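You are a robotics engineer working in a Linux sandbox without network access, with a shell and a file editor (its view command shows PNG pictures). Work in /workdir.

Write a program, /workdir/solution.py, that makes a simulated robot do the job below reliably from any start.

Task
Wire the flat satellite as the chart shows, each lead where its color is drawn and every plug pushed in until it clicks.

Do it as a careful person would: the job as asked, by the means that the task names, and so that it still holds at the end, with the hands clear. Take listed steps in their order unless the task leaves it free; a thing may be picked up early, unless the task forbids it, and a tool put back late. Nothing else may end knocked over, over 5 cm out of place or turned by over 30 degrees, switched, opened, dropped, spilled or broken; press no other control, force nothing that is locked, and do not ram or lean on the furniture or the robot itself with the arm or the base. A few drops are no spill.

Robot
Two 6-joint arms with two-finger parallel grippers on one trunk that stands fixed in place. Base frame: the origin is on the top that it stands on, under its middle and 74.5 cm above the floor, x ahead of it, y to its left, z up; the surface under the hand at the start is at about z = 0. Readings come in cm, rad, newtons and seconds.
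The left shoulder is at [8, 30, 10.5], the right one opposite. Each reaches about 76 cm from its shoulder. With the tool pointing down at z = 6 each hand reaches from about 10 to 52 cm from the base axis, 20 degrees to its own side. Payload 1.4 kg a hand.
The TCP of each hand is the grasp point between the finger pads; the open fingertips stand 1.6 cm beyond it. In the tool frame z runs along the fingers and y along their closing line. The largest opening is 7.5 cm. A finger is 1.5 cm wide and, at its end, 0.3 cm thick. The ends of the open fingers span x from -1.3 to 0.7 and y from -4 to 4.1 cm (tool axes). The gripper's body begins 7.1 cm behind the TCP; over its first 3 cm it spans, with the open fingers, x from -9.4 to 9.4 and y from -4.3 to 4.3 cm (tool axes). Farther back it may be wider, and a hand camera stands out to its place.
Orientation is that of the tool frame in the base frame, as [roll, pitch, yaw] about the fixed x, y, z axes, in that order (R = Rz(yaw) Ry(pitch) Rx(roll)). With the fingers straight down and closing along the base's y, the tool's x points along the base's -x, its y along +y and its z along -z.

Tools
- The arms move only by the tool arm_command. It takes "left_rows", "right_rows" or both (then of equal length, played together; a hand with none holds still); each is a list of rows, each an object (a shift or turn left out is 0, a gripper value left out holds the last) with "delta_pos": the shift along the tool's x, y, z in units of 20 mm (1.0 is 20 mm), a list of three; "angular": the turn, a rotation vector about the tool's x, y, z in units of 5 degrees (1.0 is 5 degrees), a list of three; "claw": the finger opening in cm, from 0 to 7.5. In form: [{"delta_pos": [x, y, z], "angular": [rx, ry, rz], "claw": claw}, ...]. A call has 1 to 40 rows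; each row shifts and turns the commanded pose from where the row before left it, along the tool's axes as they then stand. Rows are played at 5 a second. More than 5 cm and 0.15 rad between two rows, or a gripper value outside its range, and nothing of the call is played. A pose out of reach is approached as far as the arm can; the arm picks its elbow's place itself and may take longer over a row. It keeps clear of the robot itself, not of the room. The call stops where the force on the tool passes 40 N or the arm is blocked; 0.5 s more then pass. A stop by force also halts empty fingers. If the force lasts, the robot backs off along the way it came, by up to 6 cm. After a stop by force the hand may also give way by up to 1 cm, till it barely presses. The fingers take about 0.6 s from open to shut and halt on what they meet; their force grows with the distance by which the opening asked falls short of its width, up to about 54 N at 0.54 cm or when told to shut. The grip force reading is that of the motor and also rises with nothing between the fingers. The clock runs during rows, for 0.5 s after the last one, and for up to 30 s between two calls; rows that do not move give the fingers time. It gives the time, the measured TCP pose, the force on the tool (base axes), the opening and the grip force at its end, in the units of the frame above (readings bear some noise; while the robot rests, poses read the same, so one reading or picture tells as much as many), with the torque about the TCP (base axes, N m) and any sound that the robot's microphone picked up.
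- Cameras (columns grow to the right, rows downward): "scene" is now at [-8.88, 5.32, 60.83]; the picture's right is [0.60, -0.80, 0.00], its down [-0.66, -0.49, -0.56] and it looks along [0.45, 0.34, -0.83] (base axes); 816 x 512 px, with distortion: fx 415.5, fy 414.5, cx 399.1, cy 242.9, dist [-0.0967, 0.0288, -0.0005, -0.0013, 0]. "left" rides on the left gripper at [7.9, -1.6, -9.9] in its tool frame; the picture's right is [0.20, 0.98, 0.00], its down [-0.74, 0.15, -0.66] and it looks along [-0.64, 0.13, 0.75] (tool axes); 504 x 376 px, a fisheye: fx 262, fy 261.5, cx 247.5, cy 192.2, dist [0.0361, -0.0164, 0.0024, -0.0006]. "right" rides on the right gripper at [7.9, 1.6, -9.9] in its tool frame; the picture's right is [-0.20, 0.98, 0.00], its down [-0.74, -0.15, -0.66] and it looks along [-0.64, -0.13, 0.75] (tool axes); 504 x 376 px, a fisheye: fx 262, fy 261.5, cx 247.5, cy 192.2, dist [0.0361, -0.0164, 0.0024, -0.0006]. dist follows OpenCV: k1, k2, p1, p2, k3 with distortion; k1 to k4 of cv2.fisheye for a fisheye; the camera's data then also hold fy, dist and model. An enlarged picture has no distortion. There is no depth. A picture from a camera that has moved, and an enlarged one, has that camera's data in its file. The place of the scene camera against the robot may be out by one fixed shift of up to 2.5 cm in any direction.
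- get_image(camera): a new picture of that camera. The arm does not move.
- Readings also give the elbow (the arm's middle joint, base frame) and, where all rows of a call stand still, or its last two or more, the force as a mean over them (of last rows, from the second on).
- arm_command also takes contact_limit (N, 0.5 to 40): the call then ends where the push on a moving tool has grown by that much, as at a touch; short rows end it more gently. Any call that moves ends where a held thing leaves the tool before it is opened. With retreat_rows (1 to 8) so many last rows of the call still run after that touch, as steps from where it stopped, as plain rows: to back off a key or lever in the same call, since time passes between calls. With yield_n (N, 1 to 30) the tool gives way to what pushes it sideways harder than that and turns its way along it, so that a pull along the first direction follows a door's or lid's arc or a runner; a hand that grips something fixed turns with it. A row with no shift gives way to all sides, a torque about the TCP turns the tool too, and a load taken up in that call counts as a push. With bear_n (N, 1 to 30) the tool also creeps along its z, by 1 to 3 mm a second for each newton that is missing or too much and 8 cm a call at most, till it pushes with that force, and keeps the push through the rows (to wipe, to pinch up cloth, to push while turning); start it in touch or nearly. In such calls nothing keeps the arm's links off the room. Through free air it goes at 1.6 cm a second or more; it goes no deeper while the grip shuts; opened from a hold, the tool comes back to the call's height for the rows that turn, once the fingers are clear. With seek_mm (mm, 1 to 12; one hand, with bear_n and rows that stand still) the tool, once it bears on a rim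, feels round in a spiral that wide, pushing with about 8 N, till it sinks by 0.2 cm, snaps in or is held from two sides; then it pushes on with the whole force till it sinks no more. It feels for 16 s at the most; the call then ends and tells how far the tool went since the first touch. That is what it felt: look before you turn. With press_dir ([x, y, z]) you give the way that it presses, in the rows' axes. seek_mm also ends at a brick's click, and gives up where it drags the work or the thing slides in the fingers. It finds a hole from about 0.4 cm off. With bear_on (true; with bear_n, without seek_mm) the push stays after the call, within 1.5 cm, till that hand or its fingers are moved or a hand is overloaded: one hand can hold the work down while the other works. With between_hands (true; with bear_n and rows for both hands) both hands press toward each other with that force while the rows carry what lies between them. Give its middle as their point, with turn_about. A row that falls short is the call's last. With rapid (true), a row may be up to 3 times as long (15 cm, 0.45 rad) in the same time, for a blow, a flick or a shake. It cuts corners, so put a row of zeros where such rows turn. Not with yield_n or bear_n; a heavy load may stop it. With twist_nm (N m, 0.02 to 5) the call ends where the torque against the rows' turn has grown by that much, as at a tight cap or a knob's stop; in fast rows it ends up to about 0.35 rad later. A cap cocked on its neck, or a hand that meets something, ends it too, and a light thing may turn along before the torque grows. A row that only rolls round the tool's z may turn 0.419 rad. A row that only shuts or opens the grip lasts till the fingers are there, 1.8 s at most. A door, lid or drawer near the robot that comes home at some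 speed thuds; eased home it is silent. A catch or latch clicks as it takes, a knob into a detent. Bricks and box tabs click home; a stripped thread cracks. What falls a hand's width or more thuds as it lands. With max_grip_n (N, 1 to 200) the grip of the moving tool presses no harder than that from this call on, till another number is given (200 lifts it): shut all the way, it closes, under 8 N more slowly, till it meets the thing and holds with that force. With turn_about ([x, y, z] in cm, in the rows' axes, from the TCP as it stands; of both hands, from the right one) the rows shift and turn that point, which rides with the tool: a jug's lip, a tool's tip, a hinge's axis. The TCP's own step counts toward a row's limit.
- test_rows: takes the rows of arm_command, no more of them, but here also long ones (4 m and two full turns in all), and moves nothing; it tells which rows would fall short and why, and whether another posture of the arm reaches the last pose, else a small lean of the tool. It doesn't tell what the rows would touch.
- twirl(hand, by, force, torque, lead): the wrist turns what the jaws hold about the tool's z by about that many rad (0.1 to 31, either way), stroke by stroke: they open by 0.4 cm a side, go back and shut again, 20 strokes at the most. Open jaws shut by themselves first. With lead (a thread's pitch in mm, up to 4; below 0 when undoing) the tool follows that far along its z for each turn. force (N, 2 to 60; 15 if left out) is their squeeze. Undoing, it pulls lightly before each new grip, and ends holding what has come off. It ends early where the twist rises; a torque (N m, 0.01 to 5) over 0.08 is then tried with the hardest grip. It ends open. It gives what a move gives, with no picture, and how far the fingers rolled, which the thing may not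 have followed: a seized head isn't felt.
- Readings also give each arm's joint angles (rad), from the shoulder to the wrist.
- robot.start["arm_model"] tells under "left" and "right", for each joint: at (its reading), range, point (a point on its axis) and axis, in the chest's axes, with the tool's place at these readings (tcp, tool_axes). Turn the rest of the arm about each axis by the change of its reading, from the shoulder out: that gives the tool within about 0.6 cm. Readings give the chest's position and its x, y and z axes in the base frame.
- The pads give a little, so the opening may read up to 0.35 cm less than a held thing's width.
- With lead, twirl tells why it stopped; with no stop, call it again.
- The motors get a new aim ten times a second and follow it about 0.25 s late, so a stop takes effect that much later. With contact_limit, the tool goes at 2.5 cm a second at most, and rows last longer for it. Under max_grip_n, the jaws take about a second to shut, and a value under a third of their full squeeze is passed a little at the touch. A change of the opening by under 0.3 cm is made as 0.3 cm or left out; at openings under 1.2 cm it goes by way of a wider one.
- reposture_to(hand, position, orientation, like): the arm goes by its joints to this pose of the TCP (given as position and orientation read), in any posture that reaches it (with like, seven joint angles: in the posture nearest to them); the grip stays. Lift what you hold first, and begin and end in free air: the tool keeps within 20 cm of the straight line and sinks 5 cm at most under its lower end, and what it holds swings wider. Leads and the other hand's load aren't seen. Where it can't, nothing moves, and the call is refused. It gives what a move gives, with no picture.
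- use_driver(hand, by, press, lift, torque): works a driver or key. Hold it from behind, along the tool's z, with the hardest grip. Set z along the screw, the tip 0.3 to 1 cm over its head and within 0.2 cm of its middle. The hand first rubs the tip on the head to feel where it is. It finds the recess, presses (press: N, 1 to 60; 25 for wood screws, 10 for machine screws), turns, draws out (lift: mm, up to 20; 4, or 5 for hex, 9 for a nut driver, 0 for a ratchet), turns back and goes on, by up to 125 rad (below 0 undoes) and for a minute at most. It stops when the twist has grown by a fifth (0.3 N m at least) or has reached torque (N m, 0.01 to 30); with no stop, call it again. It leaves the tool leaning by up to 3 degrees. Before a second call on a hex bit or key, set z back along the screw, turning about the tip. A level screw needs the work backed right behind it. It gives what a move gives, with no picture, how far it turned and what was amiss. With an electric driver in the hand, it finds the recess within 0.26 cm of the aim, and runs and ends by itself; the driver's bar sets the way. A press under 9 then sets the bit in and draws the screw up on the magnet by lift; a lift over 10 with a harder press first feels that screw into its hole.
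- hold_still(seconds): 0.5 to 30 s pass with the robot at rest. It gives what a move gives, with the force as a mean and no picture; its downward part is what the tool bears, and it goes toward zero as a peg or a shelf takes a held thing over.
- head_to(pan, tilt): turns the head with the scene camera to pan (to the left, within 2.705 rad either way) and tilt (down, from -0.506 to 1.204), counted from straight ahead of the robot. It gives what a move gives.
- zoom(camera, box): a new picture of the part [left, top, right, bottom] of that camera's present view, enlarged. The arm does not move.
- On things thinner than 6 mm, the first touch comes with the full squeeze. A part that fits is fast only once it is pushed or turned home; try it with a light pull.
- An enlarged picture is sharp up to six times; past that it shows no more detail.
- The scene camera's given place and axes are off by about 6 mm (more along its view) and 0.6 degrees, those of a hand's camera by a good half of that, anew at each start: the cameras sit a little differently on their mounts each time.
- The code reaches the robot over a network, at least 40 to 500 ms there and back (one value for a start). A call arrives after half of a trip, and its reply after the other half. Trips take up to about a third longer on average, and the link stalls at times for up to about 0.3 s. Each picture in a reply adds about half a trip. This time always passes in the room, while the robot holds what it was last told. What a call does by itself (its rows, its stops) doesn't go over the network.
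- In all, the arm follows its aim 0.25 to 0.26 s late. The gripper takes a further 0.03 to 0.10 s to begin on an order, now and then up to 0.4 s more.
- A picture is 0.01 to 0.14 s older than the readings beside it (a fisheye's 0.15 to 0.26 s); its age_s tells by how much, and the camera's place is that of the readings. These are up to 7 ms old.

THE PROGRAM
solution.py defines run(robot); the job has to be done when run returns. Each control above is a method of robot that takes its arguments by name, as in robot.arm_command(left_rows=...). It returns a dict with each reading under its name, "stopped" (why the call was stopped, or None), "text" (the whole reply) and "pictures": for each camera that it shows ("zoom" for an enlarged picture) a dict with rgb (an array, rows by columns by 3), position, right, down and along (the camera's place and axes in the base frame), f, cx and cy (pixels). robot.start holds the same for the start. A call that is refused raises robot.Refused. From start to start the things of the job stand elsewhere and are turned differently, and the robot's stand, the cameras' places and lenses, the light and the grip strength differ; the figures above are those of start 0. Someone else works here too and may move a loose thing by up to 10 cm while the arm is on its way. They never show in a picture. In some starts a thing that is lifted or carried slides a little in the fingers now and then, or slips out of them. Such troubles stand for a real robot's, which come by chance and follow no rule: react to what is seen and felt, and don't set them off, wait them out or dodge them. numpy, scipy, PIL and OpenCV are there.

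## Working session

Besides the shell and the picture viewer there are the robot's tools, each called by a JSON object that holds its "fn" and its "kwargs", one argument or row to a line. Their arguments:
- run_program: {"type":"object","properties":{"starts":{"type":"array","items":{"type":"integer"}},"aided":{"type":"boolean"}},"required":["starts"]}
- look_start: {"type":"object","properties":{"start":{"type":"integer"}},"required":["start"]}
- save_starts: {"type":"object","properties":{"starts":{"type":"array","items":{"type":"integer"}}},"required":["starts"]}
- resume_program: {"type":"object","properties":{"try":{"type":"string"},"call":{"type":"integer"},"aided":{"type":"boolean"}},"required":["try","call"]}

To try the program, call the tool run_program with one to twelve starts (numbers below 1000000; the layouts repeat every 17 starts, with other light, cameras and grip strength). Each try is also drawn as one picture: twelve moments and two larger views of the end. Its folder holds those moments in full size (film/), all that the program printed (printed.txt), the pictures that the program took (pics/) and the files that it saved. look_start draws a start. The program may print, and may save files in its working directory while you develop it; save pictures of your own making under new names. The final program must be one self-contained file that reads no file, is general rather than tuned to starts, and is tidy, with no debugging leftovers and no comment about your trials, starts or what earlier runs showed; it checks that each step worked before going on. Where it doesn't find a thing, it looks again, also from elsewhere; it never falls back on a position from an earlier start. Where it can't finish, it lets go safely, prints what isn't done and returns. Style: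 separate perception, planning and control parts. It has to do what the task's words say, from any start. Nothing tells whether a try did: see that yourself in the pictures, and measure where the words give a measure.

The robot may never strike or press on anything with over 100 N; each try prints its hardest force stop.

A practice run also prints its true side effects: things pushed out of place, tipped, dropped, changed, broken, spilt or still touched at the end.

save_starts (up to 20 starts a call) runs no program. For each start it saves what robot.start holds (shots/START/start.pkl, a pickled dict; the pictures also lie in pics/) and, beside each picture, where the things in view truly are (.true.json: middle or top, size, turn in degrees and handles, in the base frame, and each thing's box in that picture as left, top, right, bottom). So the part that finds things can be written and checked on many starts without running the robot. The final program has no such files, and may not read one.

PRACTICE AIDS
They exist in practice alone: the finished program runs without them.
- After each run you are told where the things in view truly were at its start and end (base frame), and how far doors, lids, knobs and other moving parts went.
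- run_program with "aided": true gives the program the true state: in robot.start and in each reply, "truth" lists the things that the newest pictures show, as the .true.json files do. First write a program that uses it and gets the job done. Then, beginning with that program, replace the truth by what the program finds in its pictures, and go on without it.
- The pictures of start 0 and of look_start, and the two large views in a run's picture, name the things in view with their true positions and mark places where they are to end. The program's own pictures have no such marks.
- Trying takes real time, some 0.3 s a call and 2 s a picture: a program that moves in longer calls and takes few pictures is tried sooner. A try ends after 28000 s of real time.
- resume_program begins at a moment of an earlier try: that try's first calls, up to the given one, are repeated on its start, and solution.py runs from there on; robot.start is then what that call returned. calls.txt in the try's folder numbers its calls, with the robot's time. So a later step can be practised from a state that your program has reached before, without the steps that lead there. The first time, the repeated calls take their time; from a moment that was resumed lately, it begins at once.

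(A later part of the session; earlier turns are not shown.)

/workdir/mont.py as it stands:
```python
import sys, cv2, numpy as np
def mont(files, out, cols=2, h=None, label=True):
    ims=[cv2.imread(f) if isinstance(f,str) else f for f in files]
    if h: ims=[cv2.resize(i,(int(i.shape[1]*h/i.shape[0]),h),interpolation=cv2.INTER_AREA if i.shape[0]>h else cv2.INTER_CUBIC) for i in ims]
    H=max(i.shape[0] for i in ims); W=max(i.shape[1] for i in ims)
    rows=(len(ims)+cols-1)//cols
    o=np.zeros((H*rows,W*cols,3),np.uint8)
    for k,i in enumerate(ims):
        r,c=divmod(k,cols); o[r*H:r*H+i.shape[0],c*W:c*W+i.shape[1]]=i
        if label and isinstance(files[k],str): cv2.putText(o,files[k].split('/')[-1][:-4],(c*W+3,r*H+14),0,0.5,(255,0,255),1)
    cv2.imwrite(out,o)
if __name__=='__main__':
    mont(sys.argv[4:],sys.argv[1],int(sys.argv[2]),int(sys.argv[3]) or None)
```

View /workdir/v/a.png

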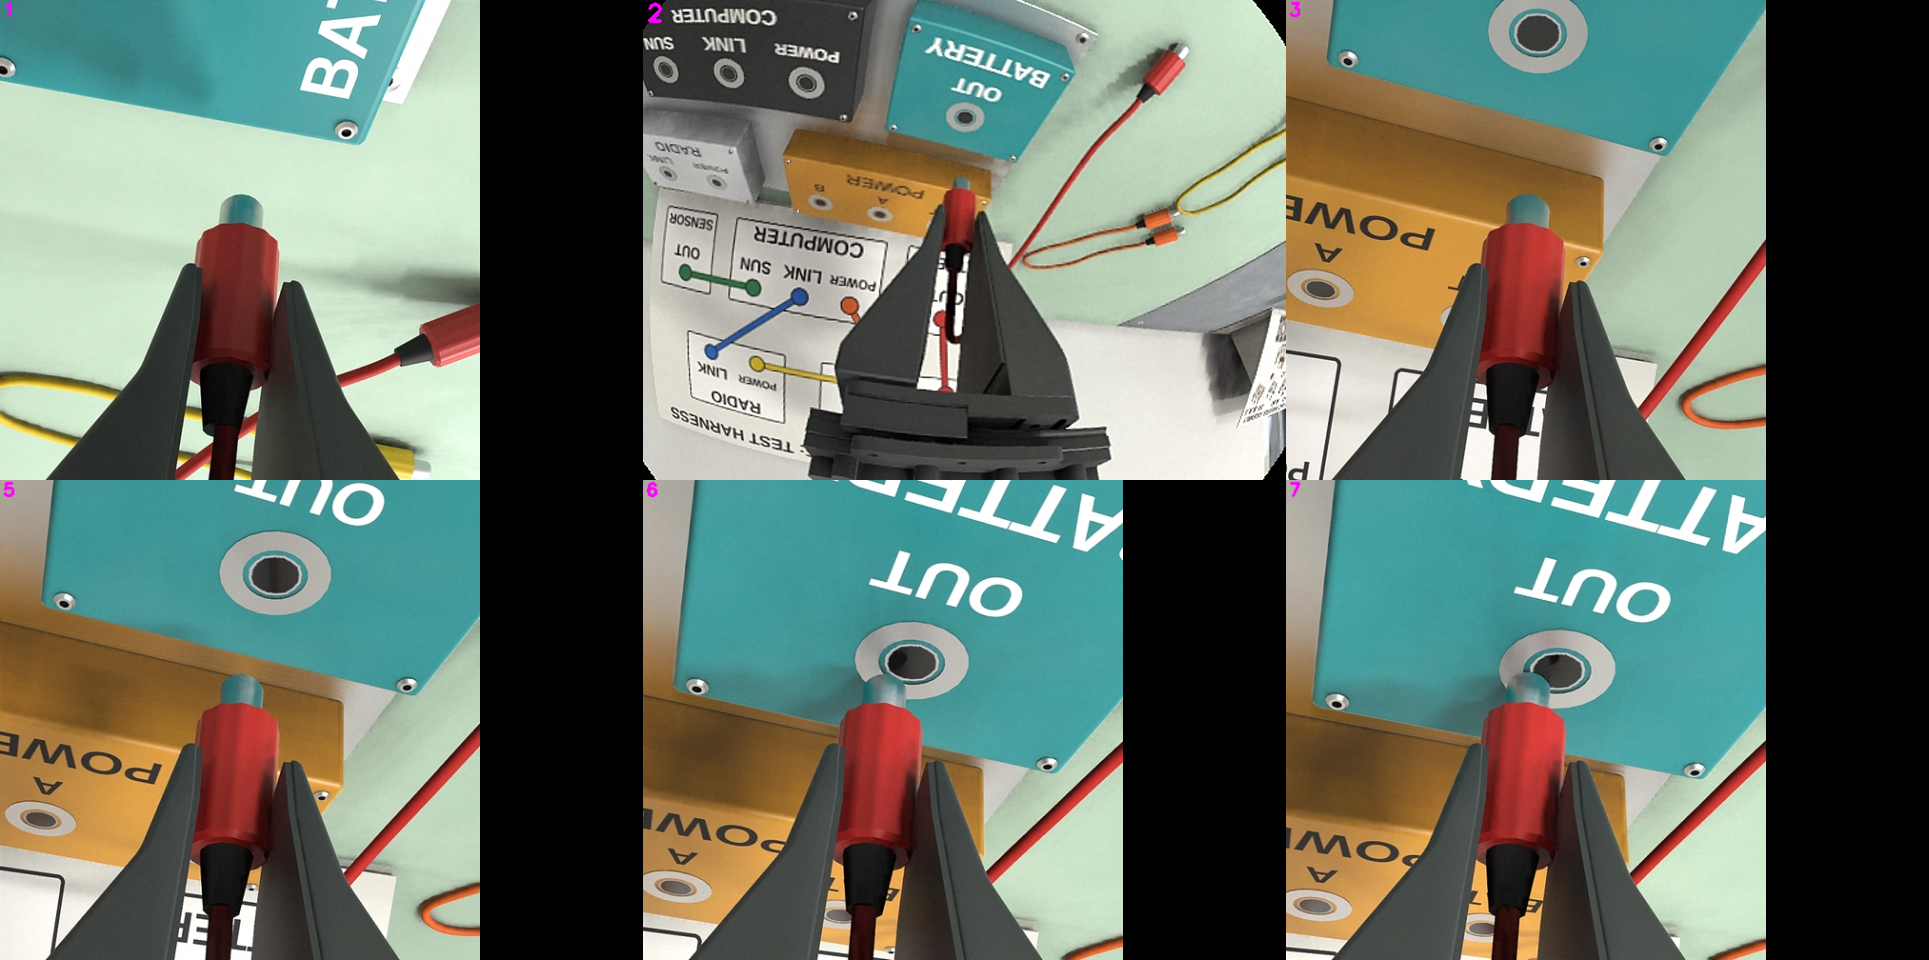

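```bash
cd /workdir; ls; ls dev runs; cat dev/kin.py; cat dev/lib.py
```

```text
dev
mont.py
pics
pm.py
runs
shots
solution.py
start0
v
dev:
__pycache__
kin.py
lib.py
percep.py
t1.py
t2.py
t3.py
t4.py
t5.py

runs:
002_start8
003_start8
004_start8
005_start8
006_start8
007_start8
008_start8
009_start8
010_start8
import numpy as np
from scipy.spatial.transform import Rotation as Rot
def unit(v):
    v=np.asarray(v,float); return v/np.linalg.norm(v)
def rotv(v): return Rot.from_rotvec(v).as_matrix()
def rvec(R): return Rot.from_matrix(R).as_rotvec()
def rpy(a): return Rot.from_euler('xyz',a).as_matrix()
def Rx(a): c,s=np.cos(a),np.sin(a); return np.array([[1,0,0],[0,c,-s],[0,s,c]])
def Ry(a): c,s=np.cos(a),np.sin(a); return np.array([[c,0,s],[0,1,0],[-s,0,c]])
def Rz(a): c,s=np.cos(a),np.sin(a); return np.array([[c,-s,0],[s,c,0],[0,0,1]])
DOWN=np.diag([-1.,1,-1])
def wrap(a): return (a+np.pi)%(2*np.pi)-np.pi
class Kin:
    def __init__(s,start,side):
        m=start['arm_model'][side]; ch=np.array(start['chest position'])
        idx=[0,1,3,4,5,6]
        s.at=np.array(m['at'])[idx]; s.rng=np.array(m['range'])[idx]
        s.pt=np.array(m['point'])[idx]+ch; s.ax=np.array([unit(m['axis'][i]) for i in idx])
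        s.tcp=np.array(m['tcp'])+ch; s.R=Rot.from_matrix(np.array(m['tool_axes']).T).as_matrix()
        s.sg=np.sign(s.ax[0,2])
        s.base=s.pt[0,:2]; s.sz=s.pt[1,2]; s.r0=np.linalg.norm(s.pt[1,:2]-s.base)
        s.l1=np.linalg.norm(s.pt[2]-s.pt[1]); s.l2=np.linalg.norm(s.pt[3]-s.pt[2])
        rad=np.array([np.cos(s.sg*s.at[0]),np.sin(s.sg*s.at[0]),0])
        d=s.pt[3]-s.pt[2]; s.bend=s.at[1]+s.at[2]-np.arctan2(d@rad,d[2])
        W=s.pt[4]+s.ax[4]*((s.pt[5]-s.pt[4])@s.ax[4])
        s.l3=np.linalg.norm(W-s.pt[3]); s.off=s.R.T@(s.tcp-W)
    def fk(s,q):
        p=s.tcp.copy(); R=s.R.copy()
        for i in range(5,-1,-1):
            T=rotv(s.ax[i]*(q[i]-s.at[i])); p=s.pt[i]+T@(p-s.pt[i]); R=T@R
        return p,R
    def ik(s,p,R):
        """returns q, margin (rad to nearest limit) or None"""
        W=p-R@s.off; a=np.arctan2(W[1]-s.base[1],W[0]-s.base[0])
        Rl=Rz(-a)@R; z=Rl[:,2]
        phi=np.arctan2(z[0],z[2])%(2*np.pi)
        side=np.arcsin(np.clip(z[1],-1,1))
        R0=Ry(phi-np.pi)@Rx(side)@DOWN
        M=R0.T@Rl; roll=np.arctan2(M[1,0],M[0,0])
        r=np.hypot(*(W[:2]-s.base))-s.r0-s.l3*np.sin(phi); h=W[2]-s.sz-s.l3*np.cos(phi)
        c=(r*r+h*h-s.l1**2-s.l2**2)/(2*s.l1*s.l2)
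        if abs(c)>1: return None
        e=np.arccos(c); q2=np.arctan2(r,h)-np.arctan2(s.l2*np.sin(e),s.l1+s.l2*np.cos(e))
        q3=e+s.bend
        return np.array([s.sg*a,q2,q3,phi-q2-q3,np.pi/2-s.sg*side,s.sg*roll])
    def margin(s,q):
        if q is None: return -9
        return min((q-s.rng[:,0]).min(),(s.rng[:,1]-q).min())
def q6(r,side): return np.array(r[side+'_joint angles'])[[0,1,3,4,5,6]]
def pose(r,side): return np.array(r[side+'_position'],float), rpy(r[side+'_orientation'])
import sys, pickle, time, numpy as np, cv2
from kin import *
np.set_printoptions(precision=2,suppress=True,linewidth=200)
S0=pickle.load(open('/workdir/shots/0/start.pkl','rb'))
class Bot:
    def __init__(s,robot):
        s.r=robot; s.last=robot.start
        s.k={h:Kin(S0,h) for h in ('left','right')}
        s.cmd={h:pose(s.last,h) for h in s.k}; s.n=0; s.log=[]
    def call(s,name,**kw):
        r=getattr(s.r,name)(**kw)
        if 'left_position' in r: s.last=r
        return r
    def pose(s,h): return pose(s.last,h)
    def rows(s,p0,R0,poses,claw=None):
        out=[]
        for p,R in poses:
            row={'delta_pos':[float(x) for x in R0.T@(p-p0)/2],'angular':[float(x) for x in np.degrees(rvec(R0.T@R))/5]}
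            if claw is not None: row['claw']=float(claw)
            out.append(row); p0,R0=p,R
        return out
    def line(s,p0,R0,p,R,step=3.,turn=.12):
        w=rvec(R0.T@R); n=max(1,int(np.ceil(max(np.linalg.norm(p-p0)/step,np.linalg.norm(w)/turn))))
        return [(p0+(p-p0)*i/n,R0@rotv(w*i/n)) for i in range(1,n+1)]
    def joint_path(s,h,p0,R0,p,R,step=3.,turn=.12):
        k=s.k[h]; qa=k.ik(p0,R0); qb=k.ik(p,R)
        assert k.margin(qb)>0,(qb)
        n=1
        while 1:
            ps=[k.fk(qa+(qb-qa)*i/n) for i in range(1,n+1)]; ps[-1]=(p,R)
            al=[(p0,R0)]+ps
            if all(np.linalg.norm(a[0]-b[0])<=step and np.linalg.norm(rvec(a[1].T@b[1]))<=turn for a,b in zip(al,al[1:])): return ps
            n+=1
    def go(s,h,p,R=None,claw=None,step=3.,turn=.12,joint=False,tag='',frm='meas',hold=0,**kw):
        p=np.array(p,float); p0,R0=s.pose(h) if frm=='meas' else s.cmd[h]
        if R is None: R=s.cmd[h][1]
        ps=s.joint_path(h,p0,R0,p,R,step,turn) if joint else s.line(p0,R0,p,R,step,turn)
        rows=s.rows(p0,R0,ps+[ps[-1]]*hold,claw)
        for i in range(0,len(rows),40):
            r=s.call('arm_command',**{h+'_rows':rows[i:i+40]},**kw)
            if r['stopped']: break
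        s.cmd[h]=(p,R); s.show(h,r,tag); return r
    def show(s,h,r,tag=''):
        pm,Rm=pose(r,h); p,R=s.cmd[h]
        extra=[l for l in r['text'].split('\n') if not l.startswith(('left_','right_','chest','head','time_s')) and 'joints allow' not in l]
        print(f"{r['time_s']:.1f} {tag} {h} at {pm} err {pm-p} rot {np.degrees(rvec(Rm@R.T))} F {r[h+'_force']} w {r[h+'_width']} g {r[h+'_grip_force']} q {q6(r,h)}",r['stopped'] or '',extra or '')
    def claw(s,h,w,n=4,**kw):
        r=s.call('arm_command',**{h+'_rows':[{'claw':w}]*n},**kw); s.show(h,r,'claw'); return r
    def _keep(s,p,r,cam):
        s.n+=1; d={k:v for k,v in p.items()}; d['cam']=cam; d['read']={k:v for k,v in s.last.items() if k not in('pictures','text','truth')}; d['truth']=r.get('truth')
        pickle.dump(d,open(f'pic{s.n:03d}.pkl','wb')); print('pic',s.n,cam); return p
    def pic(s,cam):
        r=s.call('get_image',camera=cam); return s._keep(r['pictures'][cam],r,cam)
    def zoom(s,cam,box):
        r=s.call('zoom',camera=cam,box=[int(round(x)) for x in box]); return s._keep(r['pictures']['zoom'],r,cam)
def cam_R(c): return np.array([c['right'],c['down'],c['along']],float).T
def project(c,P):
    X=(np.atleast_2d(P)-c['position'])@cam_R(c); x=X[:,0]/X[:,2]; y=X[:,1]/X[:,2]
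    if c.get('model')=='fisheye':
        r=np.hypot(X[:,0],X[:,1]); t=np.arctan2(r,X[:,2]); k=c['dist']; td=t*(1+k[0]*t**2+k[1]*t**4+k[2]*t**6+k[3]*t**8)
        x=X[:,0]/r*td; y=X[:,1]/r*td
    elif c.get('model')=='radial':
        k1,k2,p1,p2,k3=c['dist']; r2=x*x+y*y; g=1+k1*r2+k2*r2**2+k3*r2**3
        x,y=x*g+2*p1*x*y+p2*(r2+2*x*x),y*g+p1*(r2+2*y*y)+2*p2*x*y
    return np.c_[c['f']*x+c['cx'],c.get('fy',c['f'])*y+c['cy']]
def rays(c,uv):
    uv=np.atleast_2d(np.asarray(uv,float)); K=np.array([[c['f'],0,c['cx']],[0,c.get('fy',c['f']),c['cy']],[0,0,1.]])
    if c.get('model')=='fisheye': n=cv2.fisheye.undistortPoints(uv[:,None],K,np.array(c['dist'],float))[:,0]
    elif c.get('model')=='radial': n=cv2.undistortPoints(uv[:,None],K,np.array(c['dist'],float))[:,0]
    else: n=(uv-K[:2,2])/[K[0,0],K[1,1]]
    d=np.c_[n,np.ones(len(n))]@cam_R(c).T
    return d/np.linalg.norm(d,axis=1)[:,None]
def on_plane(c,uv,z):
    d=rays(c,uv); return c['position']+d*((z-c['position'][2])/d[:,2])[:,None]
def crude_plug(c,hue,near,z=0.75):
    hsv=cv2.cvtColor(cv2.GaussianBlur(c['rgb'],(0,0),1),cv2.COLOR_RGB2HSV).astype(int)
    dh=np.abs((hsv[...,0]-hue+90)%180-90)
    m=((dh<(7 if hue<40 else 14))&(hsv[...,1]>105)&(hsv[...,2]>35)).astype(np.uint8)
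    d=np.linalg.norm(np.array(near)-c['position']); k=int(c['f']*0.7/d)|1
    m=cv2.morphologyEx(m,cv2.MORPH_OPEN,cv2.getStructuringElement(cv2.MORPH_ELLIPSE,(k,k)))
    n,lab,st,ce=cv2.connectedComponentsWithStats(m)
    best=None
    for i in range(1,n):
        v,u=np.nonzero(lab==i); P=on_plane(c,np.c_[u,v],z); p=P.mean(0)
        w,V=np.linalg.eigh(np.cov(P[:,:2].T)); dd=np.linalg.norm(p-near)
        if best is None or dd<best[0]: best=(dd,p,V[:,1],np.sqrt(12*w))
    print('crude',best); return best[1],best[2]
def zoom_at(b,cam,P,half,ref):
    u=project(ref,P)[0]; H,W=ref['rgb'].shape[:2]; hx=half*(1.6 if cam=='scene' else 1)
    u=np.clip(u,[hx,half],[W-hx,H-half]); return b.zoom(cam,[u[0]-hx,u[1]-half,u[0]+hx,u[1]+half])
def hand_cam(b,h):
    c=dict(S0['pictures'][h]); p0,R0=pose(S0,h); p,R=b.pose(h); T=R@R0.T
    c['position']=p+T@(c['position']-p0)
    for k in('right','down','along'): c[k]=T@c[k]
    return c
def truth_plugs(b,col):
    return [t for t in b.last.get('truth',[]) if t['name']==col+' plug']
def tshow(b,h,col):
    p,R=b.pose(h)
    for t in truth_plugs(b,col):
        if np.linalg.norm(np.array(t['centre'])-p)<5: print('     TRUE',t['centre'],'yaw',t['yaw'],'tilt',t['tilt'],'ft',t['foot_top_z'],'in tool',R.T@(np.array(t['centre'])-p),'tool lean',round(np.degrees(np.arccos(-R[2,2])),1))
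def settle(b,h,p,R,n=2,tag='fix',**kw):
    for i in range(n):
        pm,Rm=b.pose(h)
        if np.linalg.norm(pm-p)<0.08: break
        b.go(h,p,R,tag=tag,**kw)
import percep as pc
def map8():
    v=pc.View(pickle.load(open('/workdir/runs/004_start8/pic001.pkl','rb'))); B,n=pc.fit_rings(v,pc.Pose([35.3,18.3,3.5],np.eye(3))); return pc.BoardMap(v,B)
def locate(b,M,h,guess):
    c=b.pic(h); P,k=M.locate(pc.View(c),guess); print('   board',k,P and (P.p,np.degrees(rvec(P.R)))); return P or guess
def true_plug(b,h,col,sign=1):
    p,R=b.pose(h); t=min(truth_plugs(b,col),key=lambda t:np.linalg.norm(np.array(t['centre'])-p))
    a=np.radians(t['yaw']+90); ti=np.radians(t['tilt']); rear=np.array([np.cos(a)*np.sin(ti),np.sin(a)*np.sin(ti),np.cos(ti)])
    c=R.T@(np.array(t['centre'])-p); d=-R.T@rear; rear2=rear*[-1,-1,1]; d2=-R.T@rear2
    pick=lambda d:np.linalg.norm((c-1.25*d-[-.8,0,.5])[[0,2]])
    return c,min(d,d2,key=pick)
```

```bash
cd /workdir; cat dev/percep.py; cat solution.py; cat pm.py
```

```text
import numpy as np, cv2
from scipy.optimize import least_squares
from kin import unit, rotv, rvec, Rx, Ry, Rz

# Board frame: origin in the COMPUTER LINK socket on the lids, x to the back, y to the left.
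SOCKETS = {
    'POWER BAT': (11.6, 15.5), 'POWER A': (11.6, 10.5), 'POWER B': (11.6, 5.5),
    'RADIO POWER': (11.6, -4.2), 'RADIO LINK': (11.6, -9.8), 'BATTERY OUT': (0, 14),
    'COMPUTER POWER': (0, 5), 'COMPUTER LINK': (0, 0), 'COMPUTER SUN': (0, -5), 'SENSOR OUT': (0, -13.5)}
BOXES = {
    'POWER': (6.6, 14.0, 2.8, 18.2), 'RADIO': (6.6, 14.0, -13.0, -1.0), 'BATTERY': (-5.0, 2.4, 9.8, 18.2),
    'COMPUTER': (-5.0, 2.4, -7.7, 7.7), 'SENSOR': (-5.0, 2.4, -17.0, -10.0)}
LID_COLORS = {'POWER': (190, 125, 35), 'RADIO': (200, 200, 205), 'BATTERY': (40, 130, 135),
              'COMPUTER': (45, 45, 48), 'SENSOR': (110, 112, 120)}
LID_Z = 3.5
RING_RADIUS = 1.05
MAP = (-7.0, 16.0, -19.0, 20.0)

class Pose:
    def __init__(self, p, R):
        self.p, self.R = np.array(p, float), np.array(R, float)
    def __matmul__(self, other):
        if isinstance(other, Pose):
            return Pose(self.p + self.R @ other.p, self.R @ other.R)
        return np.asarray(other, float) @ self.R.T + self.p
    def inv(self):
        return Pose(-self.R.T @ self.p, self.R.T)

class View:
    def __init__(self, picture):
        self.rgb = np.ascontiguousarray(picture['rgb'])
        self.pose = Pose(picture['position'], __import__('scipy').spatial.transform.Rotation.from_matrix(np.array([picture[k] for k in ('right', 'down', 'along')], float).T).as_matrix())
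        self.f = np.array([picture['f'], picture.get('fy', picture['f'])], float)
        self.c = np.array([picture['cx'], picture['cy']], float)
        self.model, self.dist = picture.get('model'), np.array(picture.get('dist', []), float)
        self.size = np.array(self.rgb.shape[1::-1])
    def at(self, pose):
        other = __import__('copy').copy(self); other.pose = pose
        return other
    def project(self, points):
        X = (np.asarray(points, float) - self.pose.p) @ self.pose.R
        xy, z = X[..., :2], X[..., 2:]
        if self.model == 'fisheye':
            r = np.linalg.norm(xy, axis=-1, keepdims=True) + 1e-9
            t = np.minimum(np.arctan2(r, z), 1.6)
            return self.c + self.f * xy / r * t * np.polyval(np.r_[self.dist[::-1], 1], t * t)
        xy = xy / np.maximum(z, 1e-3)
        if self.model:
            k1, k2, p1, p2, k3 = self.dist
            x, y = np.clip(xy[..., 0], -2, 2), np.clip(xy[..., 1], -2, 2)
            r2 = x * x + y * y
            g = 1 + r2 * (k1 + r2 * (k2 + r2 * k3))
            xy = np.stack([x * g + 2 * p1 * x * y + p2 * (r2 + 2 * x * x), y * g + p1 * (r2 + 2 * y * y) + 2 * p2 * x * y], -1)
        return self.c + self.f * xy
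    def rays(self, pixels):
        uv = np.asarray(pixels, float); n = ((uv - self.c) / self.f).reshape(-1, 1, 2)
        if self.model == 'fisheye':
            n = cv2.fisheye.undistortPoints(n, np.eye(3), self.dist)
        elif self.model:
            n = cv2.undistortPoints(n, np.eye(3), self.dist)
        d = np.concatenate([n.reshape(uv.shape), np.ones(uv.shape[:-1] + (1,))], -1) @ self.pose.R.T
        return d / np.linalg.norm(d, axis=-1, keepdims=True)
    def on_plane(self, pixels, z):
        d = self.rays(pixels)
        return self.pose.p + d * (z - self.pose.p[2]) / np.minimum(d[..., 2:], -1e-3)
    def shows(self, pixels, margin=0):
        return np.all((pixels >= margin) & (pixels <= self.size - 1 - margin), axis=-1)
    def top_view(self, area, scale, z=0.0, image=None):
        """The plane at height z, x along the rows and y along the columns; also where it is in the picture."""
        x, y = np.meshgrid(np.arange(area[0], area[1], 1 / scale), np.arange(area[2], area[3], 1 / scale), indexing='ij')
        uv = self.project(np.stack([x, y, np.full_like(x, z)], -1)).astype(np.float32)
        return cv2.remap(self.rgb if image is None else image, uv, None, cv2.INTER_LINEAR, borderMode=cv2.BORDER_REPLICATE), self.shows(uv)

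def features(rgb):
    """Brightness and two color differences, on a compressed scale."""
    v = np.log(rgb.astype(np.float32) + 25)
    return np.stack([v.mean(-1), v[..., 0] - v[..., 2], v[..., 1] - (v[..., 0] + v[..., 2]) / 2], -1)

def find_board(view):
    scale, area = 3, (5, 75, -25, 65)
    top = features(view.top_view(area, scale, LID_Z, cv2.GaussianBlur(view.rgb, (0, 0), 0.8))[0])
    x, y = np.meshgrid(np.arange(-10, 19, 1 / scale), np.arange(-22, 23, 1 / scale), indexing='ij')
    slope = view.pose.p - [33, 20, LID_Z]
    slope, best = slope / slope[2], (-1, None)
    for yaw in np.radians(np.arange(-30, 31, 2)):
        u, v, _ = np.moveaxis(np.stack([x, y, 0 * x], -1) @ Rz(yaw), -1, 0)
        drawn = np.full(x.shape + (3,), 135, np.uint8)
        for depth, shade in ((3.0, 0.7), (1.5, 0.7), (0.0, 1.0)):
            du, dv, _ = depth * slope @ Rz(yaw)
            for name, (x0, x1, y0, y1) in BOXES.items():
                drawn[(u - du > x0) & (u - du < x1) & (v - dv > y0) & (v - dv < y1)] = shade * np.array(LID_COLORS[name])
        mask = ((u > -8) & (u < 15) & (v > -18) & (v < 19)).astype(np.float32)
        score = np.nan_to_num(cv2.matchTemplate(top, features(drawn), cv2.TM_CCOEFF_NORMED, mask=mask), posinf=0)
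        _, peak, _, (col, row) = cv2.minMaxLoc(score)
        if peak > best[0]:
            best = (peak, Pose([area[0] + row / scale + 10, area[2] + col / scale + 22, LID_Z], Rz(yaw)))
    return best

def ring_centre(view, xy, reach):
    """Middle of the socket ring near xy, for a view placed in the board frame: (xy, score)."""
    scale, half = 20, 1.5
    area = (xy[0] - half - reach, xy[0] + half + reach, xy[1] - half - reach, xy[1] + half + reach)
    top, seen = view.top_view(area, scale)
    if seen.mean() < 0.9:
        return None, 0
    f = cv2.GaussianBlur(features(top), (0, 0), 1.0)
    gx, gy = np.gradient(f, axis=(0, 1))
    xx, xy_, yy = (gx * gx).sum(-1), (gx * gy).sum(-1), (gy * gy).sum(-1)
    norm = xx + yy + 1e-4
    field = np.stack([(xx - yy) / norm, 2 * xy_ / norm], -1).astype(np.float32)
    u, v = np.meshgrid(*[np.arange(-half, half + 1e-6, 1 / scale)] * 2, indexing='ij')
    r, a = np.hypot(u, v), np.arctan2(v, u)
    weight = np.exp(-((r - RING_RADIUS) / 0.06) ** 2) + np.exp(-((r - 0.48) / 0.08) ** 2)
    kernel = (np.stack([np.cos(2 * a), np.sin(2 * a)], -1) * (weight / weight.sum())[..., None]).astype(np.float32)
    score = cv2.matchTemplate(field, kernel, cv2.TM_CCORR)
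    at, peak = subpixel_peak(score)
    return np.array(xy) - reach + at / scale, peak

def subpixel_peak(score):
    _, peak, _, (col, row) = cv2.minMaxLoc(score)
    at = np.array([row, col], float)
    if 0 < row < score.shape[0] - 1 and 0 < col < score.shape[1] - 1:
        for k, (a, b, c) in enumerate((score[row - 1:row + 2, col], score[row, col - 1:col + 2])):
            at[k] += 0.5 * (a - c) / min(a - 2 * b + c, -1e-9)
        return at, peak
    return at, 0.0

def resect(view, points, pixels, prior, turn_sd=0.06, shift_sd=3.0):
    """Camera pose that puts the points on the pixels, held lightly to the prior pose; also the misses in cm."""
    cm = np.linalg.norm(points - view.pose.p, axis=1)[:, None] / view.f
    def pose(x):
        return Pose(prior.p + x[:3], rotv(x[3:]) @ prior.R)
    def misses(x):
        return (view.at(pose(x)).project(points) - pixels) * cm
    x = np.r_[view.pose.p - prior.p, rvec(view.pose.R @ prior.R.T)]
    for soft in (0.2, 0.03):
        x = least_squares(lambda x: np.r_[misses(x).ravel(), 0.02 * x[:3] / shift_sd, 0.02 * x[3:] / turn_sd], x, loss='cauchy', f_scale=soft, x_scale=[1, 1, 1, .05, .05, .05]).x
    return pose(x), np.linalg.norm(misses(x), axis=1)

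def fit_rings(view, board):
    """Exact pose of the bare board from an enlarged scene picture."""
    seen = view.at(board.inv() @ view.pose); prior = seen.pose
    for reach in (1.6, 0.3, 0.2):
        found = [(xy, *ring_centre(seen, xy, reach)) for xy in SOCKETS.values()]
        found = [(np.r_[xy, 0], seen.project(np.r_[at, 0])) for xy, at, score in found if score > 0.35]
        if len(found) < 6:
            return None, 0
        pose, miss = resect(seen, *map(np.array, zip(*found)), prior, turn_sd=0.015)
        seen = seen.at(pose)
    return view.pose @ seen.pose.inv(), int((miss < 0.05).sum())

class BoardMap:
    """Top view of the lids, by whose lettering any later picture is placed against the board."""
    def __init__(self, view, board):
        seen = view.at(board.inv() @ view.pose)
        self.maps = {s: self.flat(seen, MAP, s)[0] for s in (6, 16)}
        self.spots = [(x, y) for x0, x1, y0, y1 in BOXES.values()
                      for x in (x0 + 1.3, x0 + 3.0, x1 - 2.4, x1 - 1.3) for y in np.linspace(y0 + 1.3, y1 - 1.3, int((y1 - y0) / 1.5))]
        self.spots = [s for s in self.spots if np.ptp(self.patch(s, 16, 1.0)) > 0.3]
    @staticmethod
    def flat(view, area, scale):
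        top, seen = view.top_view(area, 2 * scale)
        top = cv2.GaussianBlur(features(top)[..., 0], (0, 0), 1.6)
        return top[::2, ::2].copy(), seen[::2, ::2]
    def patch(self, spot, scale, half):
        i, j, n = round((spot[0] - MAP[0]) * scale), round((spot[1] - MAP[2]) * scale), round(half * scale)
        return self.maps[scale][i - n:i + n + 1, j - n:j + n + 1]
    def scores(self, view, scale, half, reach):
        pad, n = round(reach * scale), round(half * scale)
        top, seen = self.flat(view, np.array(MAP) + np.array([-1, 1, -1, 1]) * pad / scale, scale)
        for spot in self.spots:
            i, j = round((spot[0] - MAP[0]) * scale), round((spot[1] - MAP[2]) * scale)
            window = np.s_[i - n:i + n + 2 * pad + 1, j - n:j + n + 2 * pad + 1]
            valid = cv2.erode(seen[window].astype(np.uint8), np.ones((2 * n + 1,) * 2, np.uint8))[n:-n, n:-n]
            if valid.any():
                score = cv2.matchTemplate(top[window], self.patch(spot, scale, half), cv2.TM_CCOEFF_NORMED) * valid
                yield np.array([MAP[0] + i / scale, MAP[2] + j / scale, 0]), score
    def locate(self, view, guess, reach=3.0):
        """Pose of the board in the frame that the view's own pose is given in, and the number of spots that agree."""
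        seen = view.at(guess.inv() @ view.pose); prior = seen.pose
        votes = [cv2.GaussianBlur(cv2.dilate(np.maximum(s - 0.5, 0) ** 2, np.ones((3, 3))), (0, 0), 1.5) for _, s in self.scores(seen, 6, 1.6, reach)]
        if len(votes) < 6:
            return None, 0
        shift = (subpixel_peak(sum(votes))[0] - round(reach * 6)) / 6
        seen = seen.at(Pose(prior.p - np.r_[shift, 0], prior.R))
        for scale, half, near in ((6, 1.5, 1.0), (6, 1.5, 0.7), (16, 1.1, 0.3), (16, 1.1, 0.2)):
            points, pixels = [], []
            for point, score in self.scores(seen, scale, half, near):
                at, peak = subpixel_peak(score)
                if peak > 0.7:
                    points.append(point)
                    pixels.append(seen.project(point + np.r_[(at - round(near * scale)) / scale, 0]))
            if len(points) < 6:
                return None, 0
            pose, miss = resect(seen, np.array(points), np.array(pixels), prior)
            seen = seen.at(pose)
        self.last = (np.array(points), miss)
        return view.pose @ seen.pose.inv(), int((miss < 0.04).sum())
import sys; sys.path.insert(0,'/workdir/dev')
from lib import *
def run(robot):
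    b=Bot(robot); h='left'; M=map8(); B=pc.Pose([33.9,19.35,3.85],np.eye(3))
    def look():
        p,R=b.pose(h); zoom_at(b,h,p+R@[0,0,2.5],70,hand_cam(b,h)); tshow(b,h,'red')
    b.claw(h,0,n=3,max_grip_n=200)
    p,R=b.pose(h); b.go(h,p+[0,0.5,4],R); look()
    c,d=true_plug(b,h,'red'); th=np.arctan2(d[0],d[2]); print('theta',np.degrees(th),d,c)
    R=Rz(0.1)@Ry(-th)@DOWN
    S=B@[0,14,0]
    b.go(h,S+[0,0,4]-R@(c+2.3*d),R,joint=True); B=locate(b,M,h,B); look()
    c,d=true_plug(b,h,'red'); tip=c+2.3*d; print(c,d)
    S=B@[0,14,0]
    b.go(h,S+[0,0,1.2]-R@tip,R); B=locate(b,M,h,B); look()
    S=B@[0,14,0]
    b.go(h,S+[0,0,.5]-R@tip,R); look()
    pd=[float(x) for x in b.pose(h)[1].T@[0,0,-1]]
    r=b.call('arm_command',left_rows=[{}]*10,bear_n=20,seek_mm=6,press_dir=pd); b.show(h,r,'seek'); print(r['text']); look()
import sys,pickle,cv2,glob
from mont import mont
run=glob.glob(f'runs/{int(sys.argv[1]):03d}_*')[0]; cols=int(sys.argv[2]); h=int(sys.argv[3]) or None
ims=[]
for n in sys.argv[4:]:
    im=pickle.load(open(f'{run}/pic{int(n):03d}.pkl','rb'))['rgb'][...,::-1].copy()
    cv2.putText(im,n,(3,16),0,0.6,(255,0,255),2); ims.append(im)
mont(ims,'v/a.png',cols,h)
```

View /workdir/start0/pics/000_scene.png

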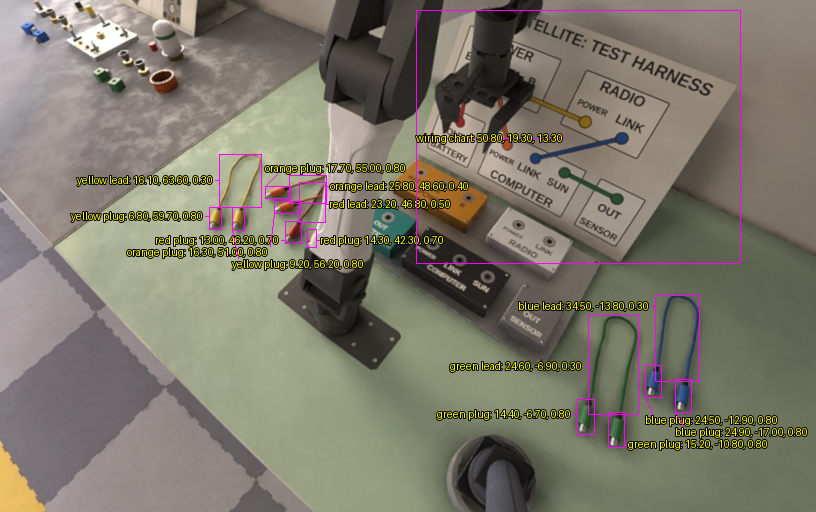

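```bash
cd /workdir; cat runs/010_start8/printed.txt | cut -c1-260; tail -15 runs/010_start8/calls.txt | cut -c1-200; ls runs/010_start8; python pm.py 10 3 400 1 3 5 6 7
```

```text
61.8 claw left at [30.99 37.31  5.71] err [ 0.   -0.02  0.  ] rot [0. 0. 0.] F [-1.3, 1.5, -1.4] w 1.36 g 56.3 q [-0.22 -0.04  2.12  0.99  1.93  1.35]  
63.0  left at [30.92 37.15  9.16] err [-0.07 -0.66 -0.55] rot [-2.81  0.8  -0.29] F [-0.3, -1.1, -2.0] w 1.36 g 56.1 q [-0.24 -0.05  1.99  1.15  1.88  1.32]  
pic 1 left
     TRUE [30.8, 38.0, 7.7] yaw -11.0 tilt 2 ft [5.4, 10.0] in tool [-0.36  0.09  1.65] tool lean 18.0
theta 19.955848047723848 [ 0.34 -0.01  0.94] [-0.36  0.09  1.65]
66.9  left at [32.79 33.22 11.91] err [-0.22  0.02  0.33] rot [-0.23  0.34  0.59] F [2.0, 0.7, 0.7] w 1.36 g 56.0 q [-0.12 -0.16  1.99  0.97  1.56 -0.01]  
pic 2 left
   board 75 (array([33.83, 19.25,  3.89]), array([-1.09,  0.46, -0.02]))
pic 3 left
     TRUE [33.5, 33.5, 10.5] yaw -94.0 tilt 1 ft [8.2, 12.8] in tool [-0.22  0.2   1.57] tool lean 19.6
[-0.22  0.2   1.57] [0.35 0.01 0.94]
69.5  left at [33.47 32.94  9.4 ] err [ 0.33 -0.01  0.87] rot [-0.04 -1.54 -0.21] F [1.6, 0.0, 2.9] w 1.36 g 56.1 q [-0.11 -0.15  2.09  0.83  1.56 -0.01]  
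pic 4 left
   board 68 (array([33.79, 19.32,  3.86]), array([-1.11,  0.55, -0.01]))
pic 5 left
     TRUE [34.3, 33.2, 8.1] yaw -95.0 tilt 2 ft [5.7, 10.4] in tool [-0.32  0.18  1.52] tool lean 21.5
71.9  left at [33.04 32.83  7.67] err [-0.06 -0.2  -0.13] rot [-0.22  0.23 -0.32] F [-2.0, -0.8, 1.4] w 1.36 g 55.4 q [-0.11 -0.13  2.14  0.79  1.56 -0.01]  
pic 6 left
     TRUE [33.8, 33.1, 6.3] yaw -95.0 tilt 1 ft [4.0, 8.6] in tool [-0.27  0.2   1.55] tool lean 19.7
90.0 seek left at [33.29 32.64  7.23] err [ 0.19 -0.39 -0.57] rot [ 1.48  1.31 -0.26] F [-1.8, 3.4, 11.5] w 1.36 g 55.6 q [-0.08 -0.11  2.13  0.79  1.6   0.01]  ['the left tool went since the first touch: [0.23, -0.13, 0.02]']
time_s: 90.0
left_position: [33.29, 32.64, 7.23]
left_orientation: [3.112, 0.328, -3.056]
left_force: [-1.8, 3.4, 11.5]
left_mean force: [-3.49, -0.27, 10.88]
left_moment: [-0.01, 0.18, -0.03]
left_width: 1.36
left_grip_force: 55.6
left_joint angles: [-0.077, -0.106, 0.0, 2.131, 0.789, 1.602, 0.007]
left_elbow: [5.2, 29.91, 36.81]
right_position: [39.71, -29.56, 12.41]
right_orientation: [3.135, -0.016, -3.142]
right_force: [-0.1, -0.5, 0.0]
right_mean force: [-0.05, 0.03, -0.01]
right_moment: [0.02, 0.03, -0.02]
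right_width: 7.5
right_grip_force: 0.1
right_joint angles: [0.009, 0.445, 0.0, 1.286, 1.426, 1.564, 0.009]
right_elbow: [19.28, -29.89, 34.31]
left joints allow a turn about the tool's z of: [2.094, -2.094]
the left tool went since the first touch: [0.23, -0.13, 0.02]
chest position: [-0.01, -0.01, 10.5]
chest axes: [[1.0, 0.0, 0.0001], [0.0, 1.0, 0.0001], [-0.0001, -0.0001, 1.0]]
head pan, tilt: [0.305, 0.857]
pic 7 left
     TRUE [34.0, 33.0, 5.9] yaw -95.0 tilt 4 ft [3.6, 8.3] in tool [-0.27  0.25  1.51] tool lean 18.9
48 59.7 s arm_command
49 60.0 s zoom
50 61.8 s arm_command
51 63.0 s arm_command
52 63.3 s zoom
53 66.9 s arm_command
54 67.2 s get_image
55 68.1 s zoom
56 69.5 s arm_command
57 69.8 s get_image
58 70.8 s zoom
59 71.9 s arm_command
60 72.2 s zoom
61 90.0 s arm_command
62 90.2 s zoom
calls.txt
film
film.png
pic001.pkl
pic002.pkl
pic003.pkl
pic004.pkl
pic005.pkl
pic006.pkl
pic007.pkl
pics
printed.txt
solution.py
```

View /workdir/v/a.png

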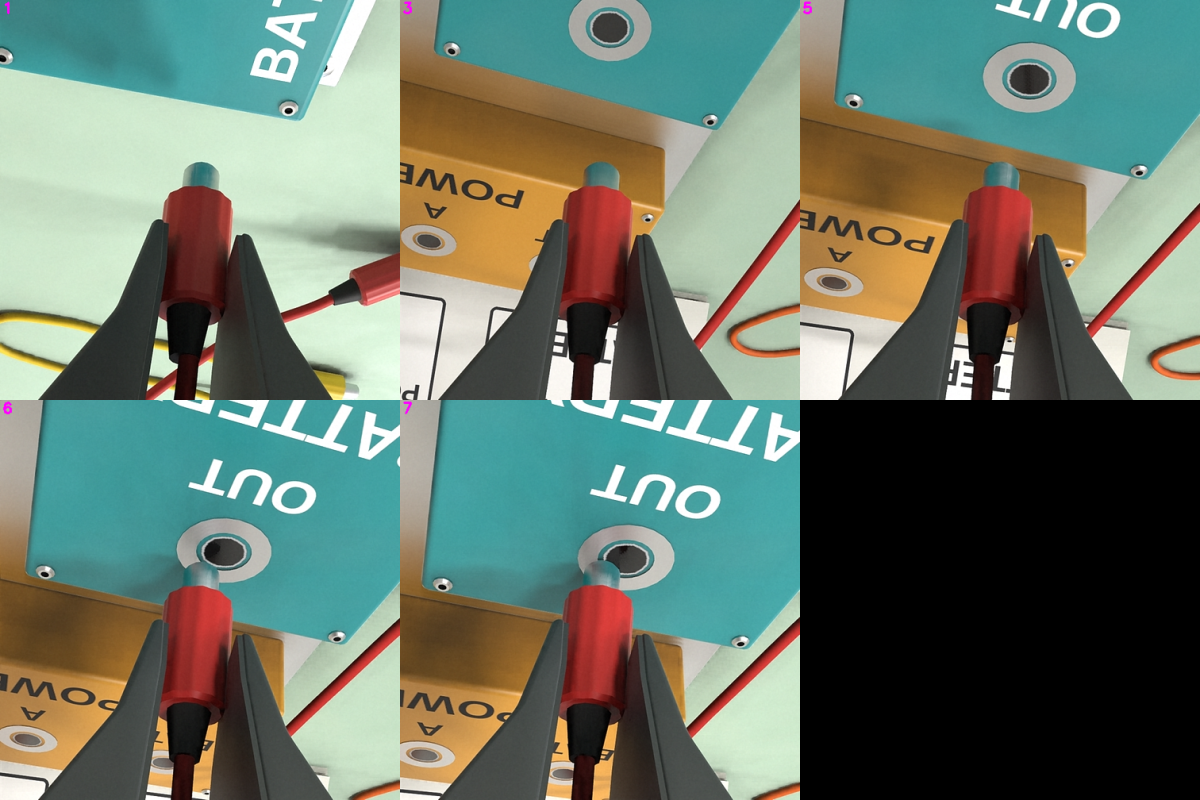

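```bash
cd /workdir; python -c "
import pickle,cv2
c=pickle.load(open('runs/010_start8/pic001.pkl','rb')); print(c['rgb'].shape,{k:v for k,v in c.items() if k not in('rgb','read','truth')})
im=c['rgb'][...,::-1]; H=im.shape[0]
cv2.imwrite('v/a.png',cv2.resize(im[int(H*.35):,int(H*.25):int(H*.75)],None,fx=3,fy=3,interpolation=cv2.INTER_CUBIC))
"
```

```text
(504, 504, 3) {'position': array([32.75, 26.55, 16.07]), 'right': array([-0.9799, -0.1945, -0.0435]), 'down': array([-0.1372,  0.4992,  0.8555]), 'along': array([-0.1447,  0.8443, -0.5159]), 'f': 875.6, 'cx': 246.0, 'cy': 385.3, 'age_s': 0.236, 'cam': 'left'}
```

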